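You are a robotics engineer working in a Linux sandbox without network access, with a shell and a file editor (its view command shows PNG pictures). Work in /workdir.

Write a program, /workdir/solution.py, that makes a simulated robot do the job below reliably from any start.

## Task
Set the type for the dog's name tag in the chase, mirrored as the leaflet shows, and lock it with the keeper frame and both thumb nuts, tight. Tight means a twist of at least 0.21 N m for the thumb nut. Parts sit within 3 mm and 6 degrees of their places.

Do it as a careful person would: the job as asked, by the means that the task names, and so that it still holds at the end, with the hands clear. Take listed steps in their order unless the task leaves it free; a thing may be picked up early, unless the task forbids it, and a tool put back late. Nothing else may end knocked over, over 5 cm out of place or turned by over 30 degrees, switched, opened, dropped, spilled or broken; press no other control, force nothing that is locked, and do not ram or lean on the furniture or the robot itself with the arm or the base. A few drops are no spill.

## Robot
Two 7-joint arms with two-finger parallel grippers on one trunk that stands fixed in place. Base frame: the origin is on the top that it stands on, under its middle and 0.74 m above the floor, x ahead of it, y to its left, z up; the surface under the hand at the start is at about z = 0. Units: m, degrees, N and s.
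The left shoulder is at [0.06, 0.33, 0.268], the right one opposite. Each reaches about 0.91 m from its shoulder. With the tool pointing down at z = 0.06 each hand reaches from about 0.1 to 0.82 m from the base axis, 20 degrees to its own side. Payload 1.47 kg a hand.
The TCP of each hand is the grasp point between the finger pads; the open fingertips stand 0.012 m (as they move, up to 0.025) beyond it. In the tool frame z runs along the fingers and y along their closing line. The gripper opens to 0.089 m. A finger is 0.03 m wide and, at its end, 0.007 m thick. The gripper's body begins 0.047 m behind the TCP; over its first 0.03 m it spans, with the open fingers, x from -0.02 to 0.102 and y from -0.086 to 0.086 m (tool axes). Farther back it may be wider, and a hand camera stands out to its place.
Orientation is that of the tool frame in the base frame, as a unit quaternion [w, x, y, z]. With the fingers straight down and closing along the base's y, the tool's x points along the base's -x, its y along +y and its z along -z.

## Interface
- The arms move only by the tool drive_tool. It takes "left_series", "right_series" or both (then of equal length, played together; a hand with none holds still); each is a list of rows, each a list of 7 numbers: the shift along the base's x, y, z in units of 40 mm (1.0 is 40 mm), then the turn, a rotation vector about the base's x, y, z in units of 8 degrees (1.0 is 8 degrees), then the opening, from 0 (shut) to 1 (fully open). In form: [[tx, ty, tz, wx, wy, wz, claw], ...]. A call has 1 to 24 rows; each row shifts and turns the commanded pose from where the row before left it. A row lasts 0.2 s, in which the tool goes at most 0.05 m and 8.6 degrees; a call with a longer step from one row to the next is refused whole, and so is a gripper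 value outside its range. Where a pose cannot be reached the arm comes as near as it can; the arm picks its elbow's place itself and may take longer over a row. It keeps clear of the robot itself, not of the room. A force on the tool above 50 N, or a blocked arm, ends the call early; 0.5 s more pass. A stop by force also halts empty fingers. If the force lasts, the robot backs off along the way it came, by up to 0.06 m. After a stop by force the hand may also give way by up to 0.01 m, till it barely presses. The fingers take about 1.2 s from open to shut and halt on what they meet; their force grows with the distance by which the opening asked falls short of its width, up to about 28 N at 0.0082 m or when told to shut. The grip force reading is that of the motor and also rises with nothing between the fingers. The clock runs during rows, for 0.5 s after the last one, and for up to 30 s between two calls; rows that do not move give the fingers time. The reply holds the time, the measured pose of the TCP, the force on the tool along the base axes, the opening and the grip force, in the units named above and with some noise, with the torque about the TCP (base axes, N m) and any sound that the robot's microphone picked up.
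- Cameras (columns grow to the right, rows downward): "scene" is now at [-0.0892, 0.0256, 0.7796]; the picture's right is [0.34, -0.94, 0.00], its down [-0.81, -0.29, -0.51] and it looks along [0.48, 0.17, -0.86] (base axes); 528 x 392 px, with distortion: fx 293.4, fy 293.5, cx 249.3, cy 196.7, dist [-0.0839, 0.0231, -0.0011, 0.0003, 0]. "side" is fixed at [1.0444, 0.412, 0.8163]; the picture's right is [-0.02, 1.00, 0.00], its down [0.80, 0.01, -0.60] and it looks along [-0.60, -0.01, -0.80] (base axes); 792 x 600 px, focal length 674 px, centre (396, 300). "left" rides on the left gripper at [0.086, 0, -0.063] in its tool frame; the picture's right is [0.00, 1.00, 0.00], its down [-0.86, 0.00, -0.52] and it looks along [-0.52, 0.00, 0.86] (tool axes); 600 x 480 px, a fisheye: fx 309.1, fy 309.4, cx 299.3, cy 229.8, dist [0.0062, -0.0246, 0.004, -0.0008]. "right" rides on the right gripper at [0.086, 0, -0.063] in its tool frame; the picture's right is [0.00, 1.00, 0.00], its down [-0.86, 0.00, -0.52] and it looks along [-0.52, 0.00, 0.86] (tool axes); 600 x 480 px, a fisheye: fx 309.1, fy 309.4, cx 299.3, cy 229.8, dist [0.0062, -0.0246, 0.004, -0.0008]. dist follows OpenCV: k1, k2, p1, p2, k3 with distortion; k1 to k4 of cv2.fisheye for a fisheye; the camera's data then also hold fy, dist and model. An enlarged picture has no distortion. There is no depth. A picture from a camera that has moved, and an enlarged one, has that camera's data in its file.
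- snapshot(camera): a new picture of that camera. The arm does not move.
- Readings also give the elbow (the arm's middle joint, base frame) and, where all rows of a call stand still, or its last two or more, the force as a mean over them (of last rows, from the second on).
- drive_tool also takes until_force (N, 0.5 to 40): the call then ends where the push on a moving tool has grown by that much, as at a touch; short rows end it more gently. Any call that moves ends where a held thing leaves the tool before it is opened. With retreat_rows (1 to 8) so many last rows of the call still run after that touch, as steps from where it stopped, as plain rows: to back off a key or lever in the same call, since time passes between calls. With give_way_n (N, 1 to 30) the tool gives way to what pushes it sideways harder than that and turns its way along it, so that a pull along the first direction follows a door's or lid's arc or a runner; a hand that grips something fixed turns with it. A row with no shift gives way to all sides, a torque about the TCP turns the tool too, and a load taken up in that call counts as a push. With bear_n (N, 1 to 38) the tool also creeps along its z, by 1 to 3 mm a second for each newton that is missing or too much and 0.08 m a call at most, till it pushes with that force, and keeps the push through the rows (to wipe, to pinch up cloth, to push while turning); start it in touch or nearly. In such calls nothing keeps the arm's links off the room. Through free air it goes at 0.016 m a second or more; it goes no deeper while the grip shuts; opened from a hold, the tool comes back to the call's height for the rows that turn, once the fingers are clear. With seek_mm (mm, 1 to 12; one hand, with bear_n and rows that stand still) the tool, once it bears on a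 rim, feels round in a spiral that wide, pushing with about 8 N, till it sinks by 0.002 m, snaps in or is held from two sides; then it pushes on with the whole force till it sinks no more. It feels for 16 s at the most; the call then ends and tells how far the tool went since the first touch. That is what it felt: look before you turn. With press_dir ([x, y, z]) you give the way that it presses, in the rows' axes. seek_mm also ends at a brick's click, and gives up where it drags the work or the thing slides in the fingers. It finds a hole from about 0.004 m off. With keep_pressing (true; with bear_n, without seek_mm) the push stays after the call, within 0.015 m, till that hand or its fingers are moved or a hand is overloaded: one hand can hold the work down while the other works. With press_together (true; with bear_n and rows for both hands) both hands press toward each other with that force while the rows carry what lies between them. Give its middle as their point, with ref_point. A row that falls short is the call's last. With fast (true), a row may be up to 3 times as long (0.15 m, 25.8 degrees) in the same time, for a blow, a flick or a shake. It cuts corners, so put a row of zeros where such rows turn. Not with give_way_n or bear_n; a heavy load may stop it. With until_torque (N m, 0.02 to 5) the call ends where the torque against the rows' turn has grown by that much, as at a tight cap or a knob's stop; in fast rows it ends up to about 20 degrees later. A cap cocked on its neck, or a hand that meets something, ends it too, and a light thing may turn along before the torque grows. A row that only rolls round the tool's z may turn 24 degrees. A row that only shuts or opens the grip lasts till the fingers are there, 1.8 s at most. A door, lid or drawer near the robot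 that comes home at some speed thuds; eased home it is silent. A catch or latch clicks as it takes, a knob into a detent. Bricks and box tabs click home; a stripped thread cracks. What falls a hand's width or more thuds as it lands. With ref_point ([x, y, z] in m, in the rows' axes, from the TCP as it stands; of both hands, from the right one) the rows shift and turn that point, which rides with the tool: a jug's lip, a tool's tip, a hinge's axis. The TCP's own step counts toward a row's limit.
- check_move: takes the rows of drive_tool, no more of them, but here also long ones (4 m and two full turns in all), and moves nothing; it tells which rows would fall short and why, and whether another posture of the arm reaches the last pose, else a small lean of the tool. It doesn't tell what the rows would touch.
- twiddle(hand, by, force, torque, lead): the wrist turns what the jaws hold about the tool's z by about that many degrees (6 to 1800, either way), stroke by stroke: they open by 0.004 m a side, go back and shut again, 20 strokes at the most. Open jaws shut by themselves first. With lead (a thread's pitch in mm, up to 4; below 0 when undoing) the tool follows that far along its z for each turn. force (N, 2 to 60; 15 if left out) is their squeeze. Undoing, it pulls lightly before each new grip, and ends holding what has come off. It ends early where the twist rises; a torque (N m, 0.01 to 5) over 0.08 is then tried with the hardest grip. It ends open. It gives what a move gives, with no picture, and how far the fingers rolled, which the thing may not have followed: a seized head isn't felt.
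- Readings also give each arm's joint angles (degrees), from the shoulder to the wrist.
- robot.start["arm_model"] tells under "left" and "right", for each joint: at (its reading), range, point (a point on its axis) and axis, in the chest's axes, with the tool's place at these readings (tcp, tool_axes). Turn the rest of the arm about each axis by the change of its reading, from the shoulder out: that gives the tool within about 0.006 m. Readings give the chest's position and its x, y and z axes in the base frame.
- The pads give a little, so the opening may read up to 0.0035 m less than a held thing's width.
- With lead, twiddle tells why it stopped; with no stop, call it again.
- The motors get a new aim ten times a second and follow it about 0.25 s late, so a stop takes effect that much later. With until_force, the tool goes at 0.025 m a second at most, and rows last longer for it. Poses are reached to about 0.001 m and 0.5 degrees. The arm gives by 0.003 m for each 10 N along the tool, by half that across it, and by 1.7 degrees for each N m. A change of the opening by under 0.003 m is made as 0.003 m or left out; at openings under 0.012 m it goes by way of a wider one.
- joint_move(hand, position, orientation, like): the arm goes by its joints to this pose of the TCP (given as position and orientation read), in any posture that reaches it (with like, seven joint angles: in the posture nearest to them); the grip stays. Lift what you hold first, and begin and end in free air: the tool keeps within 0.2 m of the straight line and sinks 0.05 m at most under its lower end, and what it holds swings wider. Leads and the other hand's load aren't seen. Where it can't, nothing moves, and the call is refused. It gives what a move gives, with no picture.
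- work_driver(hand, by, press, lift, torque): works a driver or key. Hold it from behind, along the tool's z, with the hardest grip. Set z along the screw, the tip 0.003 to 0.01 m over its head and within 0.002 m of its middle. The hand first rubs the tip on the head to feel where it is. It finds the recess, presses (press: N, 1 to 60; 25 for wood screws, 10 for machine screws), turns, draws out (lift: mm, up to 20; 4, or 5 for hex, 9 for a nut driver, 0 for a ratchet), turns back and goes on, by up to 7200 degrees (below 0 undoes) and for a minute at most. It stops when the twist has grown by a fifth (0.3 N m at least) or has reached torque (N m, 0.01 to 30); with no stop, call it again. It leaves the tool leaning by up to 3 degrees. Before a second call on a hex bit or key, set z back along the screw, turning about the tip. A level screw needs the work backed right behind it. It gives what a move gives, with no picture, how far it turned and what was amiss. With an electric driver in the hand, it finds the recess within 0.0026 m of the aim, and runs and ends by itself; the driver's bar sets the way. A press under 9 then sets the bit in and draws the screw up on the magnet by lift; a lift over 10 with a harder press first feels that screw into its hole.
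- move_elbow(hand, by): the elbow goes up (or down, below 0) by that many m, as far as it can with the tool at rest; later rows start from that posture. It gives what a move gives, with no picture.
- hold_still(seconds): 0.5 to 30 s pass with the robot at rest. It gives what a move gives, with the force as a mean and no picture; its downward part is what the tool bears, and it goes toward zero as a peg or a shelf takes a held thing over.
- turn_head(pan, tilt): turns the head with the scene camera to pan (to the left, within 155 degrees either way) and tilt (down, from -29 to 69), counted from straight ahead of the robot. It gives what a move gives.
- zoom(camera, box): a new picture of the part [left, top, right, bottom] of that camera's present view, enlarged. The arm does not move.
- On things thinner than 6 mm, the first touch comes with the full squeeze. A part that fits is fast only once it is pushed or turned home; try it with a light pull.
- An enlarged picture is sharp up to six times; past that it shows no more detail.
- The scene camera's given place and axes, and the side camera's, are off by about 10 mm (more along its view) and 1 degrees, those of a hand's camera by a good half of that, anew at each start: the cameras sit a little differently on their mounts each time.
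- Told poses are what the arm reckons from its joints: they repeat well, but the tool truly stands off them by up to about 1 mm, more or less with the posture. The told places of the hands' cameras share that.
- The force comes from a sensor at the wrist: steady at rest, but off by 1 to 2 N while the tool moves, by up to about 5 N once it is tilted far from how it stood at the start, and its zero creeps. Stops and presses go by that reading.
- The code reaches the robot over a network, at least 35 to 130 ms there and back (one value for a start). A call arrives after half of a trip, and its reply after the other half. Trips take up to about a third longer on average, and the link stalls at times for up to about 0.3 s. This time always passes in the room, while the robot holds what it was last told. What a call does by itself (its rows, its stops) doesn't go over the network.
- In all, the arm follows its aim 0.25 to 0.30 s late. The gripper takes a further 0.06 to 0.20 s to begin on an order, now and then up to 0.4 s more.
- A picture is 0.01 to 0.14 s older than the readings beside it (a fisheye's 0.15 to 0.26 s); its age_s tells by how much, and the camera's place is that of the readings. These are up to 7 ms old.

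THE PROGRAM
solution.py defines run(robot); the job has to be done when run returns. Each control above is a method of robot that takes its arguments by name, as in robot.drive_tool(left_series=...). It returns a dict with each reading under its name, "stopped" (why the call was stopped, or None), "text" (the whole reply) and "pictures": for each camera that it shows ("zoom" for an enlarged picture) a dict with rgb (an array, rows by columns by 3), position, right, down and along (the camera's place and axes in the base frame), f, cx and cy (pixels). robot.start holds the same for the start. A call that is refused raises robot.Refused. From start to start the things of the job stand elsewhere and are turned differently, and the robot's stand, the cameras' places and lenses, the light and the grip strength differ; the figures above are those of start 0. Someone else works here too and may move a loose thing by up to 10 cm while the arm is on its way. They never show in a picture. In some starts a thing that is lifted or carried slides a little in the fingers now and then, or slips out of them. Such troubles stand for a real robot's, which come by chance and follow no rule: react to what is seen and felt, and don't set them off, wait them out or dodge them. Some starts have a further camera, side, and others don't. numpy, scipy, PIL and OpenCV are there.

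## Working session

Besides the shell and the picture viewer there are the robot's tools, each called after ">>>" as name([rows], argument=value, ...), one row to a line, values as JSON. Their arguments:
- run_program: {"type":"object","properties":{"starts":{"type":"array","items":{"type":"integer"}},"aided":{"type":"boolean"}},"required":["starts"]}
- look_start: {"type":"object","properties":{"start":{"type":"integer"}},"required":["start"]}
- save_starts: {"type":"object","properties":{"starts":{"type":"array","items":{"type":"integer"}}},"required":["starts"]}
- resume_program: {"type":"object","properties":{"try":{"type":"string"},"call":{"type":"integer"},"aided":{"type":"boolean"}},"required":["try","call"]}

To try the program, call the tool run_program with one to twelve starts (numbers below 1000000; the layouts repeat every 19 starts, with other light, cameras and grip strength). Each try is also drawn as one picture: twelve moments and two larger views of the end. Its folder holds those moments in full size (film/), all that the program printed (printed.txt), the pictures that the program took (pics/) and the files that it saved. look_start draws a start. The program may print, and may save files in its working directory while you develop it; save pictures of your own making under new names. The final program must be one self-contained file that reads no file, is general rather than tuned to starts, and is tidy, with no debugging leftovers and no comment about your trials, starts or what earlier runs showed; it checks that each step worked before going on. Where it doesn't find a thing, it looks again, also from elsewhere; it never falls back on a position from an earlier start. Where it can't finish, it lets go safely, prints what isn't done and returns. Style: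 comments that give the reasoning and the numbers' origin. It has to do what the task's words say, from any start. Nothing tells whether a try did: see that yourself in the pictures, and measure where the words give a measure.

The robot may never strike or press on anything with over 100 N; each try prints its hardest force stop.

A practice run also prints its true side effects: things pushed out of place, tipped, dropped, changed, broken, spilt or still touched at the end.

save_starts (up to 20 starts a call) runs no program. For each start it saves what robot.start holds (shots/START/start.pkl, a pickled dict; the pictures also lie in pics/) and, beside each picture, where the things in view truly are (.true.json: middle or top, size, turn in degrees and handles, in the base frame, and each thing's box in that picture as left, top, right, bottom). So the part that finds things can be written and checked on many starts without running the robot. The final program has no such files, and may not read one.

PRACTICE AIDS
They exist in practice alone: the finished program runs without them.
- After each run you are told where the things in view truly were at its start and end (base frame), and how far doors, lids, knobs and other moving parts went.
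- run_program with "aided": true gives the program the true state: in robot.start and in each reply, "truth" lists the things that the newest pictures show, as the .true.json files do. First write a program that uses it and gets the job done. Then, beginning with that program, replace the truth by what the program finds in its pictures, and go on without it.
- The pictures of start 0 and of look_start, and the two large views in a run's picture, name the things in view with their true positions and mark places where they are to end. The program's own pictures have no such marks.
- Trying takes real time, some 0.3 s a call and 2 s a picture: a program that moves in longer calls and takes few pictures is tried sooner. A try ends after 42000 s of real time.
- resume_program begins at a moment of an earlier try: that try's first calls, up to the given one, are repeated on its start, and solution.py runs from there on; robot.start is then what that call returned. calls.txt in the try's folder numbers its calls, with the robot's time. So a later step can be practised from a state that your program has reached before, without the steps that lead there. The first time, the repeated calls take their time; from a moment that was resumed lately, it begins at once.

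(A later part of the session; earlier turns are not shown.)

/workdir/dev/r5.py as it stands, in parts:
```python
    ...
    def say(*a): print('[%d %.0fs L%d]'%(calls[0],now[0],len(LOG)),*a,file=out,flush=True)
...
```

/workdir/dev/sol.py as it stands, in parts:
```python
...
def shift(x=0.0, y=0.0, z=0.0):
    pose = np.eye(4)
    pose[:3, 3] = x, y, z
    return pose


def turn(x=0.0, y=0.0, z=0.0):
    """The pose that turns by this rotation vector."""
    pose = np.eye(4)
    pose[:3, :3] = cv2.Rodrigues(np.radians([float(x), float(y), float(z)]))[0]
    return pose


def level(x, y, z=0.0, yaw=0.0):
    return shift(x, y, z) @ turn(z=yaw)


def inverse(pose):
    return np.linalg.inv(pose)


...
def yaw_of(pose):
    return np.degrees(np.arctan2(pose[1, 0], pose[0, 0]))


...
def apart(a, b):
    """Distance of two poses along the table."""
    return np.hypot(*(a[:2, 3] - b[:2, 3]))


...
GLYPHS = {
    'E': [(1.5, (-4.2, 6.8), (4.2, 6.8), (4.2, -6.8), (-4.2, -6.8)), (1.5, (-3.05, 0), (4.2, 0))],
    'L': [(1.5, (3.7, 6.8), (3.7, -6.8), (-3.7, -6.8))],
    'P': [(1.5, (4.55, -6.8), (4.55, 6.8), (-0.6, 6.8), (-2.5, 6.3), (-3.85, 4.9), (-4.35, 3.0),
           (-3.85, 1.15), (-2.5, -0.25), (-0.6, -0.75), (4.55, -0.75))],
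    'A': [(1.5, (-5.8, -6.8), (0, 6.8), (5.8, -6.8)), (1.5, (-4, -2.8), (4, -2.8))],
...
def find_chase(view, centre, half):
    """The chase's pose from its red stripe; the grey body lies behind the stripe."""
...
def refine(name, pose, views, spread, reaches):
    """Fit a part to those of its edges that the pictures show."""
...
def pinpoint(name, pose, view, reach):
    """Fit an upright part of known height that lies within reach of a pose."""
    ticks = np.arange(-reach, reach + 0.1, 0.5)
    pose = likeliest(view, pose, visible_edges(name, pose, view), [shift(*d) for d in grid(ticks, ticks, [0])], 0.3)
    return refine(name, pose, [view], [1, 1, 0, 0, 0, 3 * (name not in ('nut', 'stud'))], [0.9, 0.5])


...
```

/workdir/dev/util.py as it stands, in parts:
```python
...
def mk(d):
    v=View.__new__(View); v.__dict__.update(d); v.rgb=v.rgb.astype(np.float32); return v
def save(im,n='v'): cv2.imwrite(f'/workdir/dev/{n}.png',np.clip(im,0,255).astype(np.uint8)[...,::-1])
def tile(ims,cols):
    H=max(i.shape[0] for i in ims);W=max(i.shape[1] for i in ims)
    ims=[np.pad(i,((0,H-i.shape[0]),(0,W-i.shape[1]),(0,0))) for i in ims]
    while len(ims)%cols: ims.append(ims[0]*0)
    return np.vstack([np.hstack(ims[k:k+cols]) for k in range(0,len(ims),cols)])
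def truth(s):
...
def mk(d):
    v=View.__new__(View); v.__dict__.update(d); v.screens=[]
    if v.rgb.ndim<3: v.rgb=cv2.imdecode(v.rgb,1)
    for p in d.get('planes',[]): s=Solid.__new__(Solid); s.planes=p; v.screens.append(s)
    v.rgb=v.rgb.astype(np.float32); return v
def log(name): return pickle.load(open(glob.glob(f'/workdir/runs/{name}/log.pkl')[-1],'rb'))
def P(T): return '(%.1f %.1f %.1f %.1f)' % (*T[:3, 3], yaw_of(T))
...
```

```bash
cd /workdir; ls runs/021_start22; cut -c1-420 runs/021_start22/say.txt | head -24; echo; grep -v "chase\|gripped" runs/021_start23/say.txt | cut -c1-420 | head -36; echo; cut -c1-160 runs/021_start27/say.txt | sed -n '/keeper r\|keeper l/,$p' | head -90
```

```text
calls.txt
film
film.png
log.pkl
pics
printed.txt
say.txt
solution.py
[35 35s L1] chase (362.0 247.4 23.5 -135.0) (560.7 83.4 0.0 -136.1) [array([ 2.53, -1.32,  1.75]), array([-1.07,  0.52, -4.66])]
[275 152s L1] (556.7 89.4 0.0 -135.1) [('keeper', '(282.0 77.1 12.0 33.4)', 1.0), ('E', '(743.1 346.3 0.0 -24.0)', 1.0), ('T', '(343.9 90.3 0.0 -156.0)', 1.0), ('nut', '(327.3 -88.7 0.0 0.0)', 0.99), ('bone', '(558.6 326.7 0.0 12.0)', 0.98), ('nut', '(72.0 -46.0 0.0 0.0)', 0.97), ('paw', '(451.1 103.3 0.0 -126.0)', 0.97), ('P', '(432.2 192.6 0.0 138.0)', 0.97), ('A', '(340.7 351.7 0.0 -108.0)', 0.96), ('M', '(504.4 5
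[282 163s L3] bone left (0, 0.0, 0.0) 21 True
[284 168s L4]   at grasp (559.0 324.7 0.0 9.4) (559.0 324.7 -0.0 9.4) 0.54
[284 168s L4]   TROUBLE the bone is not between the fingers
[284 168s L4]   recover 32.800000000000004 (559.0 324.9 38.8 9.4)
[293 174s L8] bone left (0, 0.0, 0.0) 21 True
[295 179s L9]   at grasp (527.8 263.4 0.0 5.5) (528.9 263.4 1.5 5.5) 1.0
[298 182s L10]   gripped 21.8 (-0.6 0.1 0.1 -0.1) 1.0
[304 189s L13]   chase (363.9 246.6 22.9 -135.1)
[306 192s L14]   chase (363.7 246.4 23.3 -135.1)
[310 196s L16]   in False (-0.2 -0.3 0.2 0.0) [-1.3   0.34  2.88]
[311 198s L16]   slid False (-0.4 -0.5 -0.2 0.0)
[314 202s L17]   set (-0.6 -0.6 0.0 0.2) 1.0
[314 202s L17]   TROUBLE no hand can take the E where it is
[314 202s L17]   TROUBLE no hand can take the E where it is
[314 202s L17]   TROUBLE no hand can take the E where it is
[314 202s L17]   TROUBLE no hand can take the E where it is
[314 202s L17]   TROUBLE no hand can take the E where it is
[314 202s L17]   TROUBLE no hand can take the E where it is
[314 202s L17]   TROUBLE no hand can take the E where it is
[314 202s L17]   TROUBLE no hand can take the E where it is
[314 202s L17]   TROUBLE the E could not be put in its place

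[105 58s L1] (619.9 126.3 0.0 -1.0) [('keeper', '(810.0 -6.9 12.0 145.7)', 1.0), ('bone', '(318.5 1.1 0.0 -84.0)', 0.99), ('nut', '(482.7 41.3 0.0 0.0)', 0.99), ('P', '(366.7 33.5 0.0 -144.0)', 0.98), ('A', '(318.7 60.8 0.0 -36.0)', 0.98), ('nut', '(720.7 -193.3 0.0 0.0)', 0.98), ('L', '(425.8 17.8 0.0 -108.0)', 0.98), ('M', '(201.0 -164.4 0.0 60.0)', 0.98), ('paw', '(248.3 0.3 0.0 0.0)', 0.98), ('T', '(206.3 25.7 0.
[112 72s L3] bone left (0, 0.0, 0.0) 21 True
[114 76s L4]   at grasp (324.7 4.8 0.0 -82.2) (324.7 4.0 1.1 -82.2) 1.0
[129 92s L11]   in False (0.3 -0.7 0.2 0.0) [-0.98  1.18  2.84]
[130 94s L11]   slid False (0.0 -0.8 0.5 0.0)
[133 98s L12]   set (-0.6 -0.7 0.0 0.0) 1.0
[138 101s L14] E left (0, 0, 9.350000000000001) 30 True
[140 106s L15]   at grasp (414.6 -157.2 0.0 -50.0) (415.1 -157.7 1.0 -50.0) 1.0
[155 121s L22]   in False (0.4 -0.5 0.5 -0.1) [0.33 0.94 3.31]
[156 123s L22]   slid False (-0.2 -0.5 0.5 0.0)
[159 126s L23]   set (-0.8 -0.6 0.0 0.0) 1.0
[164 130s L25] L left (0, 0, 10.100000000000001) 31 True
[166 135s L26]   at grasp (429.1 18.8 0.0 -108.2) (429.0 18.2 0.9 -108.4) 1.0
[181 151s L33]   in False (0.1 -0.6 -0.1 0.3) [-0.74  0.86  3.06]
[182 154s L33]   slid False (-0.4 -0.5 0.1 0.3)
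[185 157s L34]   set (-0.4 -0.6 0.0 0.5) 1.0
[190 162s L36] P left (0, 0, 8.600000000000001) 30 True
[192 167s L37]   at grasp (374.3 36.3 0.0 -141.3) (373.7 35.9 1.0 -141.3) 0.98
[207 183s L44]   in True (0.7 -0.2 0.5 0.1) [-2.15  2.05  3.73]
[208 186s L44]   slid False (-0.3 -0.2 1.2 0.3)
[211 189s L45]   set (-0.7 -0.3 0.0 0.4) 1.0
[216 192s L47] A left (0, 0, 7.600000000000001) 30 True
[218 196s L48]   at grasp (320.0 61.2 0.0 -34.2) (320.6 60.7 1.0 -34.4) 0.84
[233 212s L55]   in False (0.5 -0.2 0.3 0.1) [-0.38  0.92  3.19]
[234 214s L55]   slid False (0.2 -0.3 0.2 0.1)
[237 218s L56]   set (-0.1 -0.4 0.0 0.1) 1.0
[242 221s L58] M left (0, 0, 6.600000000000001) 29 True
[244 226s L59]   at grasp (206.3 -164.4 0.0 59.8) (206.4 -164.4 0.1 60.0) 0.98
[259 242s L66]   in False (-0.2 0.1 -0.4 -0.2) [-0.39  0.67  1.5 ]
[260 244s L66]   slid False (-1.5 0.3 -0.3 -0.1)
[263 248s L67]   set (-0.9 0.3 0.0 -0.2) 1.0
[263 248s L67]   TROUBLE no hand can take the paw where it is
[263 248s L67]   TROUBLE no hand can take the paw where it is
[263 248s L67]   TROUBLE no hand can take the paw where it is
[263 248s L67]   TROUBLE no hand can take the paw where it is
[263 248s L67]   TROUBLE no hand can take the paw where it is

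[304 309s L79] keeper right (0, 0.0, 0.0) 38 True
[306 317s L80]   at grasp (662.4 -276.0 12.9 -49.3) (662.3 -276.0 12.9 -49.3) 0.88
[309 320s L81]   gripped 50.2 (-1.5 -0.2 0.2 -0.0) 0.78
[314 326s L83]   hold? 50.2 (0.6 -0.0 -0.0 -0.1) 0.78
[314 326s L83]   tracked [-1.38 -0.12  0.63  0.   -0.24  0.  ] 0.78
[315 326s L84]   chase (319.0 -202.3 23.0 -45.3)
[317 329s L85]   hold? 50.2 (0.6 -0.0 -0.0 0.1) 0.83
[317 329s L85]   tracked [ 4.08 -0.02 -0.35  0.   -0.53  0.  ] 0.88
[318 329s L86]   chase (318.8 -202.6 22.4 -44.9)
[322 335s L88]   in True (0.5 0.4 19.5 -0.1) [ 1.5 -0.6 -1.9]
[327 342s L90]   in True (0.9 0.0 0.3 -0.2) [ 0.3  0.1 -1.7]
[330 346s L91]   set (0.1 0.4 1.3 -0.1) 0.77
[336 353s L93] nut right (0, 0.0, 0.0) 17 True
[338 358s L94]   at grasp (433.6 -53.9 0.0 100.0) (433.6 -53.5 0.6 100.0) 0.84
[341 361s L95]   gripped 27.7 (0.1 -0.1 0.3 -0.2) 0.97
[344 366s L96]   SOUND joint_move heard thud
[344 366s L96]   STOP joint_move stopped (right hand): the held thing left the tool; the commanded pose is now the measured one
[344 366s L96]   TROUBLE stopped (right hand): the held thing left the tool; the commanded pose is now the measured one
[344 366s L96]   recover 0.0 (337.5 -84.5 127.2 29.7)
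[350 372s L98] nut right (0, 0.0, 0.0) 17 True
[352 377s L99]   at grasp (434.2 -463.8 0.0 0.0) (434.7 -463.8 0.9 0.0) 0.92
[355 380s L100]   gripped 28.1 (-0.1 -0.2 0.1 -0.2) 1.0
[361 388s L102]   stud (249.2 -132.4 22.6 -44.9) 0.98
[363 389s L103]   stud (248.9 -132.3 22.6 -44.9) 0.96
[363 389s L103]   stud (249.0 -132.3 22.4 -44.9) 0.96
[367 394s L105]   in True (-0.2 -0.4 -0.9 -0.1) [-0.2  0.1  0.5]
[371 399s L106]   stroke (1.2 0.1 14.8 -128.3) 0.97 0 174.9
[377 406s L107]   stroke (1.2 0.2 14.9 -128.8) 0.99 0 175.3
[383 412s L108]   stroke (1.2 -0.1 14.8 -129.3) 1.0 0 175.0
[389 418s L109]   stroke (1.2 0.1 14.9 -129.3) 0.99 0 175.4
[395 424s L110]   stroke (1.3 -0.1 14.7 -129.3) 1.0 0 175.6
[401 430s L111]   stroke (1.2 -0.1 14.7 -129.3) 1.0 0 175.6
[407 436s L112]   stroke (1.2 -0.1 14.7 -129.3) 1.0 0 175.6
[413 442s L113]   stroke (1.2 -0.1 14.7 -129.3) 1.0 0 175.6
[419 448s L114]   stroke (1.2 -0.1 14.7 -129.3) 1.0 0 175.6
[425 454s L115]   stroke (1.2 -0.2 14.8 -129.3) 1.0 0 175.6
[431 460s L116]   stroke (1.2 -0.2 14.8 -129.3) 1.0 0 175.6
[437 466s L117]   stroke (1.2 -0.2 14.8 -129.3) 1.0 0 175.6
[443 472s L118]   stroke (1.2 -0.2 14.7 -129.3) 1.0 0 175.6
[449 478s L119]   stroke (1.2 -0.2 14.8 -129.3) 1.0 0 175.6
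[451 481s L119]   TROUBLE the nut does not come tight
[451 481s L119]   recover 28.1 (250.6 -133.1 67.3 -174.2)
[469 501s L121] nut left (0, 0.0, 0.0) 11 True
[471 506s L122]   at grasp (348.6 -77.6 0.0 0.0) (348.9 -77.6 0.5 0.0) 0.99
[474 509s L123]   gripped 27.7 (-0.7 -0.0 -0.6 -0.3) 0.97
[475 511s L123]   STOP drive_tool stopped in row 6 (left hand): the held thing left the tool; the commanded pose is now the measured one
[475 511s L123]   TROUBLE stopped in row 6 (left hand): the held thing left the tool; the commanded pose is now the measured one
[475 511s L123]   recover 0.0 (348.8 -78.2 92.6 0.3)
[501 533s L124]   TROUBLE the nut is not where it was seen
[524 550s L125]   TROUBLE the nut is not where it was seen
[547 567s L126]   TROUBLE the nut is not where it was seen
[570 585s L127]   TROUBLE the nut is not where it was seen
[593 603s L128]   TROUBLE the nut is not where it was seen
[593 603s L128]   TROUBLE the nut could not be put in its place
```

```bash
cd /workdir/dev
cat > show.py <<'E'
from util import *
# show.py run cols width idx...
L=log(sys.argv[1]); w=int(sys.argv[3]); ims=[]
for i in map(int,sys.argv[4:]):
    n,d,T=L[i]; v=mk(d); print(i,n,P(T))
    im=v.rgb*min(2.2,max(1,110/np.median(v.rgb.max(2)+1)))
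    ims.append(cv2.resize(im,(w,int(w*v.rgb.shape[0]/v.rgb.shape[1])),interpolation=cv2.INTER_AREA)[:w])
save(tile(ims,int(sys.argv[2])))
E
python3 show.py 021_start27 3 600 80 81 82 84 87 90 122 123 124
```

```text
80 close_look/pick (662.3 -276.2 37.3 -49.7)
81 close_look/check_hold (662.0 -276.7 167.5 -49.7)
82 close_look/check_hold (350.8 -173.4 108.8 -44.9)
84 close_look/check_hold (352.2 -175.2 79.1 -44.9)
87 close_look/check_hold (318.1 -201.5 66.6 -44.9)
90 set_keeper/install (318.1 -202.3 147.5 -45.0)
122 close_look/pick (349.2 -77.5 30.8 0.3)
123 look_round/line_up (331.1 -45.7 91.9 -0.2)
124 look_round/line_up (331.5 -45.4 91.8 -0.1)
```

View /workdir/dev/v.png

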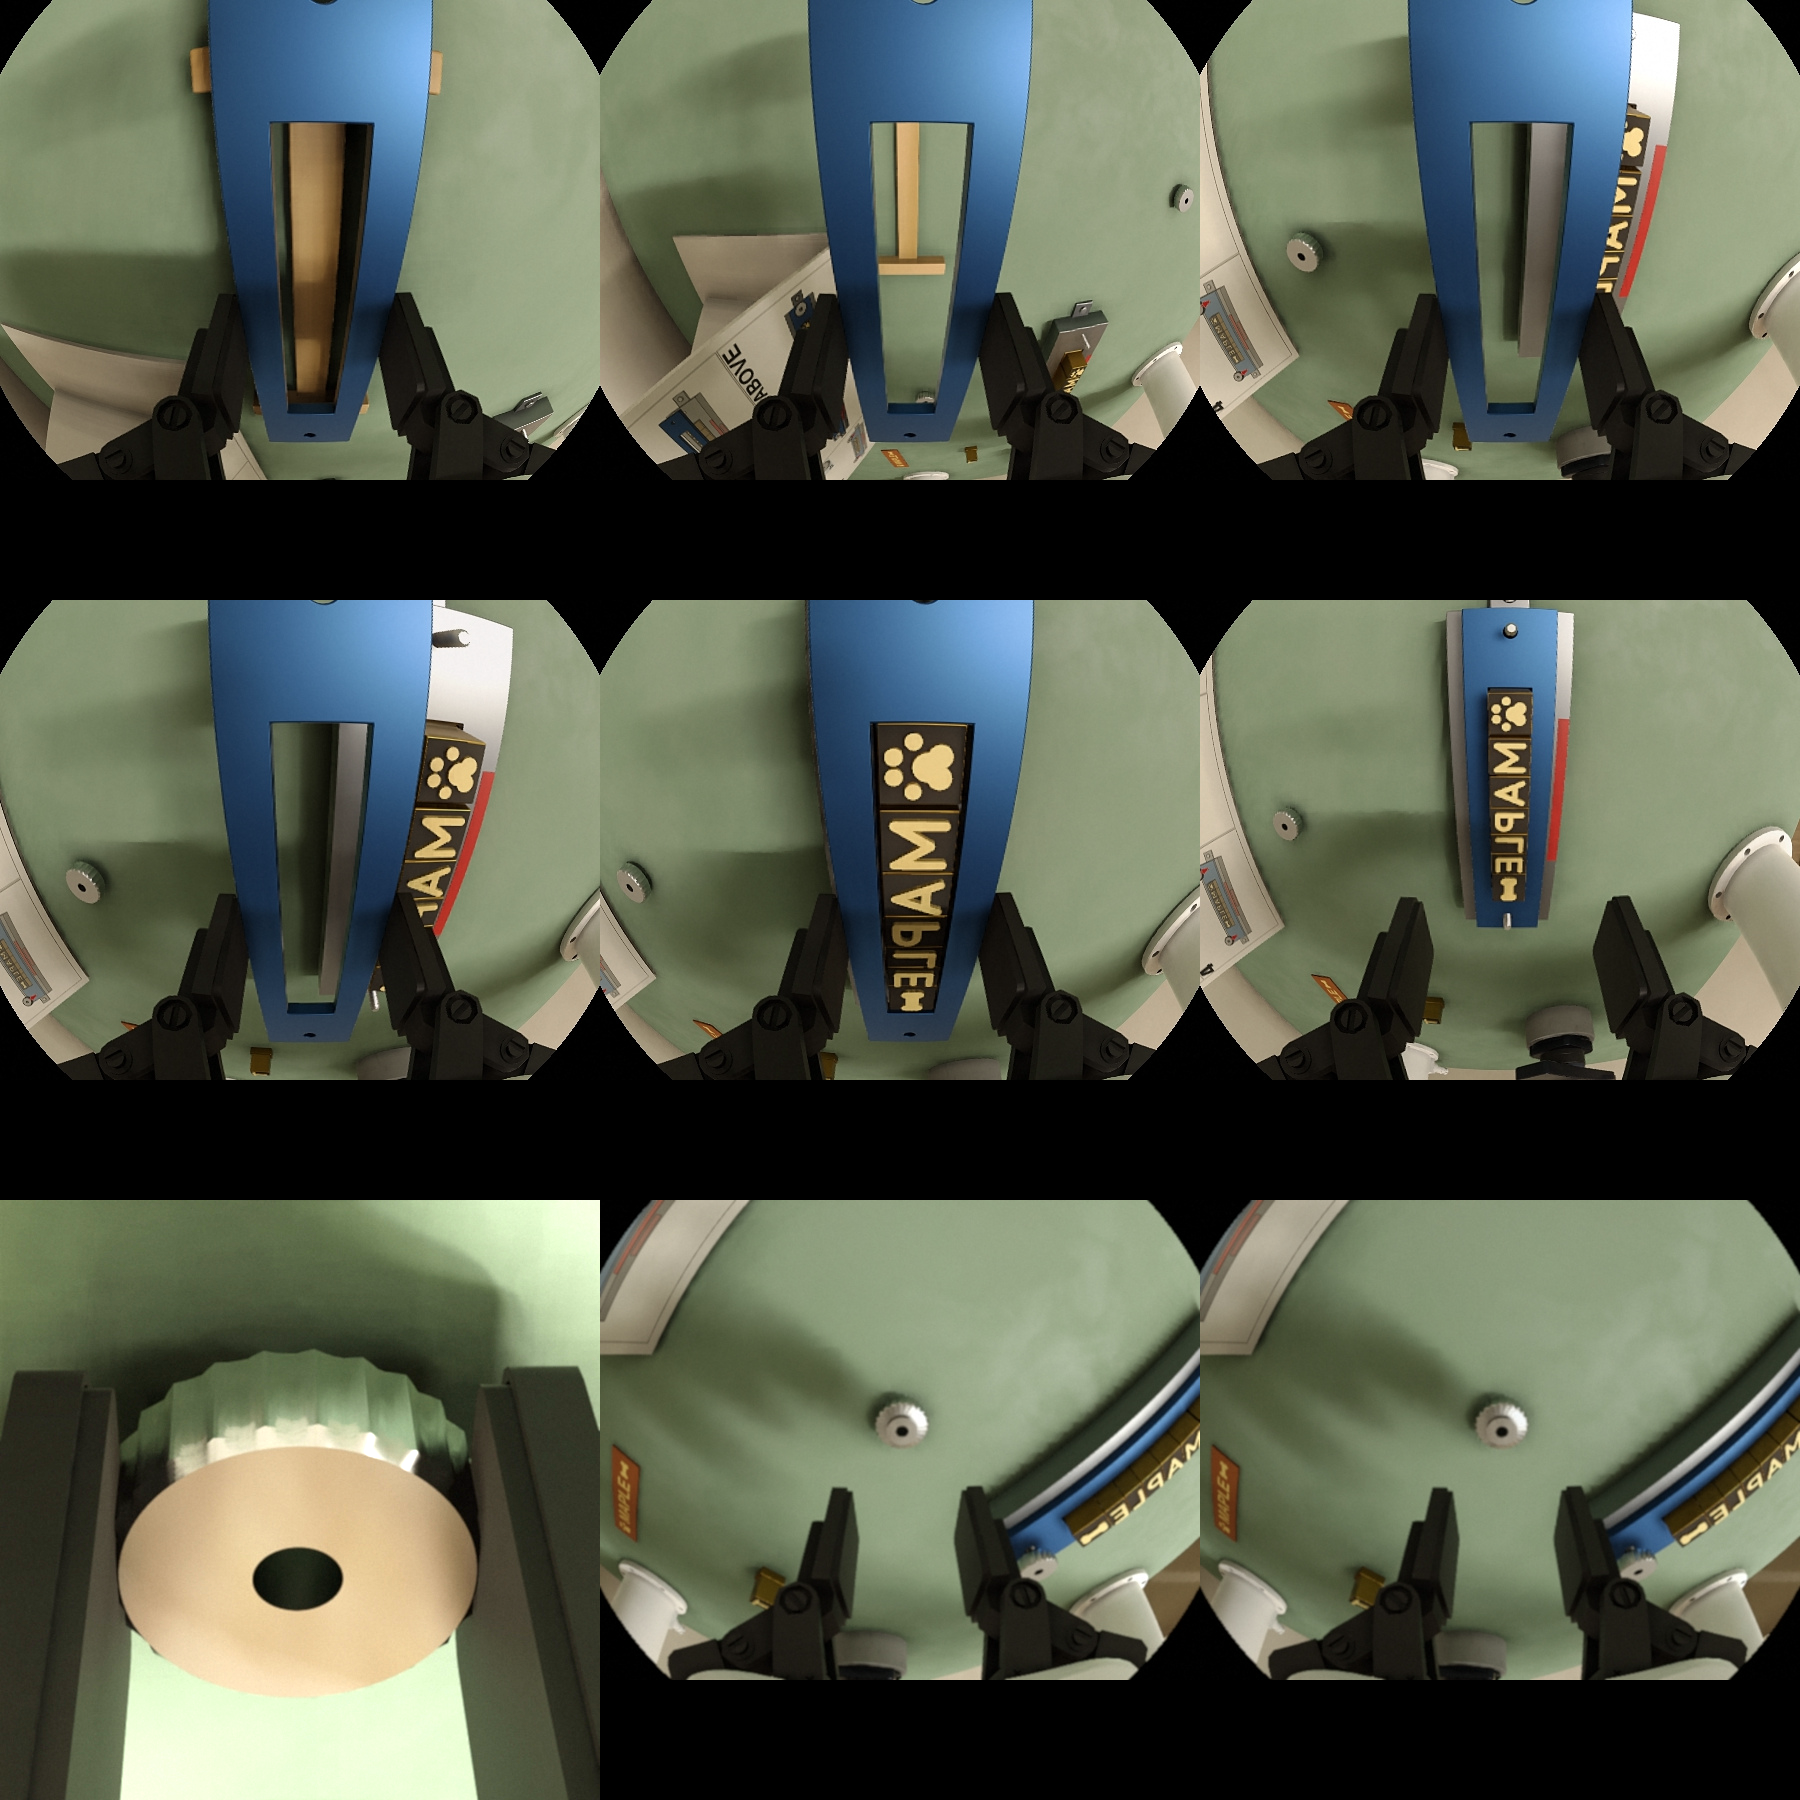

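```bash
cd /workdir/dev
cat > t.py <<'E'
from util import *
import re
def corr(v,T,d):
    w=mk({**v.__dict__}); w.screens=v.screens; c=shift(z=15); w.pose=T@c@turn(*d)@inverse(c)@inverse(T)@v.pose; return w
for run in ('016_start3','021_start22','021_start23','021_start27'):
    L=log(run); s=int(run.split('start')[1]); tr=truth(s)
    for d in [(0,0,0),(0,.6,0),(0,-.6,0)]:
        out=[];ch=[]
        for i,(n,dd,T) in enumerate(L):
            if n=='close_look/pick' and L[i-1][0]=='look_round/line_up' and L[i-2][0]=='look_round/line_up':
                name,pose=min(tr,key=lambda t:apart(t[1],T))
                if name not in GLYPHS or apart(pose,T)>15: continue
                vs=[corr(mk(L[k][1]),L[k][2],d) for k in (i-1,i)]
                p,sh=pinpoint(name,pose,vs[0],5); p,sh=refine(name,p,vs,[2,2,2,0,0,2],[2,1.4,.8,.5])
                if sh>.8: out.append(np.r_[(inverse(level(0,0,0,yaw_of(T)))[:3,:3]@(p-pose)[:3,3])])
            if n.startswith('measure_chase') and d==(0,0,0) or n.startswith('measure_chase') and i<30:
                v=corr(mk(dd),T,d); c0=find_chase(v,T[:2,3],200) if i==0 else c0
                c,sh=refine('chase',c0,[v],[5,5,3,2,2,2],(4,2.5,1.2,.6) if i else (6,4,2,1,.6)); c0=level(*c[:3,3],yaw_of(c))
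                if sh>.7: ch.append(np.r_[np.degrees(T[:3,:3].T@c[:3,2])[:2],c[2,3]])
        print(run,d,'blocks',np.mean(out,0),np.std(out,0),len(out),'chase first',ch[0],'rest',np.mean(ch[1:],0),np.std(ch[1:],0))
E
python3 t.py
```

```text
016_start3 (0, 0, 0) blocks [-2.12  0.15  1.11] [0.77 0.44 0.39] 7 chase first [-0.03 -0.24 22.82] rest [ 0.32 -1.79 23.15] [0.68 7.25 1.17]
016_start3 (0, 0.6, 0) blocks [-0.94  0.15  1.82] [0.81 0.41 0.4 ] 7 chase first [-0.62 -0.24 23.18] rest [-0.17  0.31 22.64] [0.56 1.58 0.14]
016_start3 (0, -0.6, 0) blocks [-3.25  0.15  0.48] [0.75 0.47 0.33] 7 chase first [ 0.55 -0.24 22.48] rest [ 1.03  0.35 22.09] [0.57 1.56 0.4 ]
021_start22 (0, 0, 0) blocks nan nan 0 chase first [ 0.31 -0.24 23.45] rest [ 1.06 -0.53 22.37] [0.05 0.02 0.12]
021_start22 (0, 0.6, 0) blocks nan nan 0 chase first [-0.28 -0.24 23.46] rest [ 0.47 -0.53 22.91] [0.04 0.02 0.13]
021_start22 (0, -0.6, 0) blocks nan nan 0 chase first [ 0.9  -0.24 23.45] rest [ 1.65 -0.54 21.84] [0.05 0.02 0.11]
021_start23 (0, 0, 0) blocks [-1.53 -0.13  0.85] [0.63 0.22 0.33] 6 chase first [-0.22  0.15 22.72] rest [ 0.57 -0.07 22.35] [0.3  1.11 0.44]
021_start23 (0, 0.6, 0) blocks [-0.44 -0.13  1.59] [0.7  0.25 0.41] 6 chase first [-0.81  0.16 22.9 ] rest [-0.14 -0.22 22.31] [0.3  1.37 0.25]
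021_start23 (0, -0.6, 0) blocks [-2.36 -0.19  0.29] [0.27 0.2  0.15] 5 chase first [ 0.36  0.16 22.56] rest [ 1.04 -0.06 21.67] [0.32 1.7  0.28]
021_start27 (0, 0, 0) blocks [-1.66 -0.07  0.75] [0.59 0.22 0.16] 7 chase first [ 0.03  0.03 22.59] rest [ 0.57 -0.86 21.97] [0.53 3.92 1.3 ]
021_start27 (0, 0.6, 0) blocks [-0.63 -0.05  1.52] [0.5  0.24 0.22] 7 chase first [-0.56  0.03 22.8 ] rest [-0.19  0.51 22.43] [0.44 1.87 0.13]
021_start27 (0, -0.6, 0) blocks [-2.69 -0.08  0.03] [0.71 0.22 0.26] 7 chase first [ 0.62  0.03 22.4 ] rest [ 1.11 -0.95 21.83] [0.24 1.49 0.4 ]
numpy/_core/fromnumeric.py:3860: RuntimeWarning: Mean of empty slice.
  return _methods._mean(a, axis=axis, dtype=dtype,
numpy/_core/_methods.py:144: RuntimeWarning: invalid value encountered in scalar divide
  ret = ret.dtype.type(ret / rcount)
numpy/_core/_methods.py:222: RuntimeWarning: Degrees of freedom <= 0 for slice
  ret = _var(a, axis=axis, dtype=dtype, out=out, ddof=ddof,
numpy/_core/_methods.py:180: RuntimeWarning: invalid value encountered in divide
  arrmean = um.true_divide(arrmean, div, out=arrmean,
numpy/_core/_methods.py:214: RuntimeWarning: invalid value encountered in scalar divide
  ret = ret.dtype.type(ret / rcount)
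```

```bash
cd /workdir; ls -la; wc -l src/*.py dev/*.py
```

```text
total 128
drwxr-xr-x  9 agent agent  4096 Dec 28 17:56 .
drwxr-xr-x 22 root  root   4096 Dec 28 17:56 ..
drwxr-xr-x  2 agent agent  4096 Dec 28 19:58 __pycache__
drwxr-xr-x  2 agent agent  4096 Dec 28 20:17 dev
drwxr-xr-x  2 agent agent  4096 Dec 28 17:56 pics
drwxr-xr-x 30 agent agent  4096 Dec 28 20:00 runs
drwxr-xr-x 24 agent agent  4096 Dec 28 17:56 shots
-rw-r--r--  1 agent agent 82428 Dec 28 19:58 solution.py
drwxr-xr-x  2 agent agent  4096 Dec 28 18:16 src
drwxr-xr-x  3 agent agent  4096 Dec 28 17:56 start0
   244 src/a_core.py
   194 src/b_arm.py
   277 src/c_vision.py
   264 src/d_plan.py
   181 src/e_bench.py
   477 src/f_task.py
    50 dev/base0.py
    17 dev/dbg.py
    43 dev/fing.py
    32 dev/geo.py
    34 dev/geo2.py
    11 dev/mont.py
    29 dev/plan_all.py
    42 dev/r1.py
    28 dev/r2.py
    14 dev/r3.py
     3 dev/r4.py
    29 dev/r5.py
    31 dev/r6.py
     5 dev/res.py
    25 dev/setup_.py
     8 dev/show.py
  1637 dev/sol.py
    10 dev/sum.py
    20 dev/t.py
    32 dev/util.py
  3737 total
```

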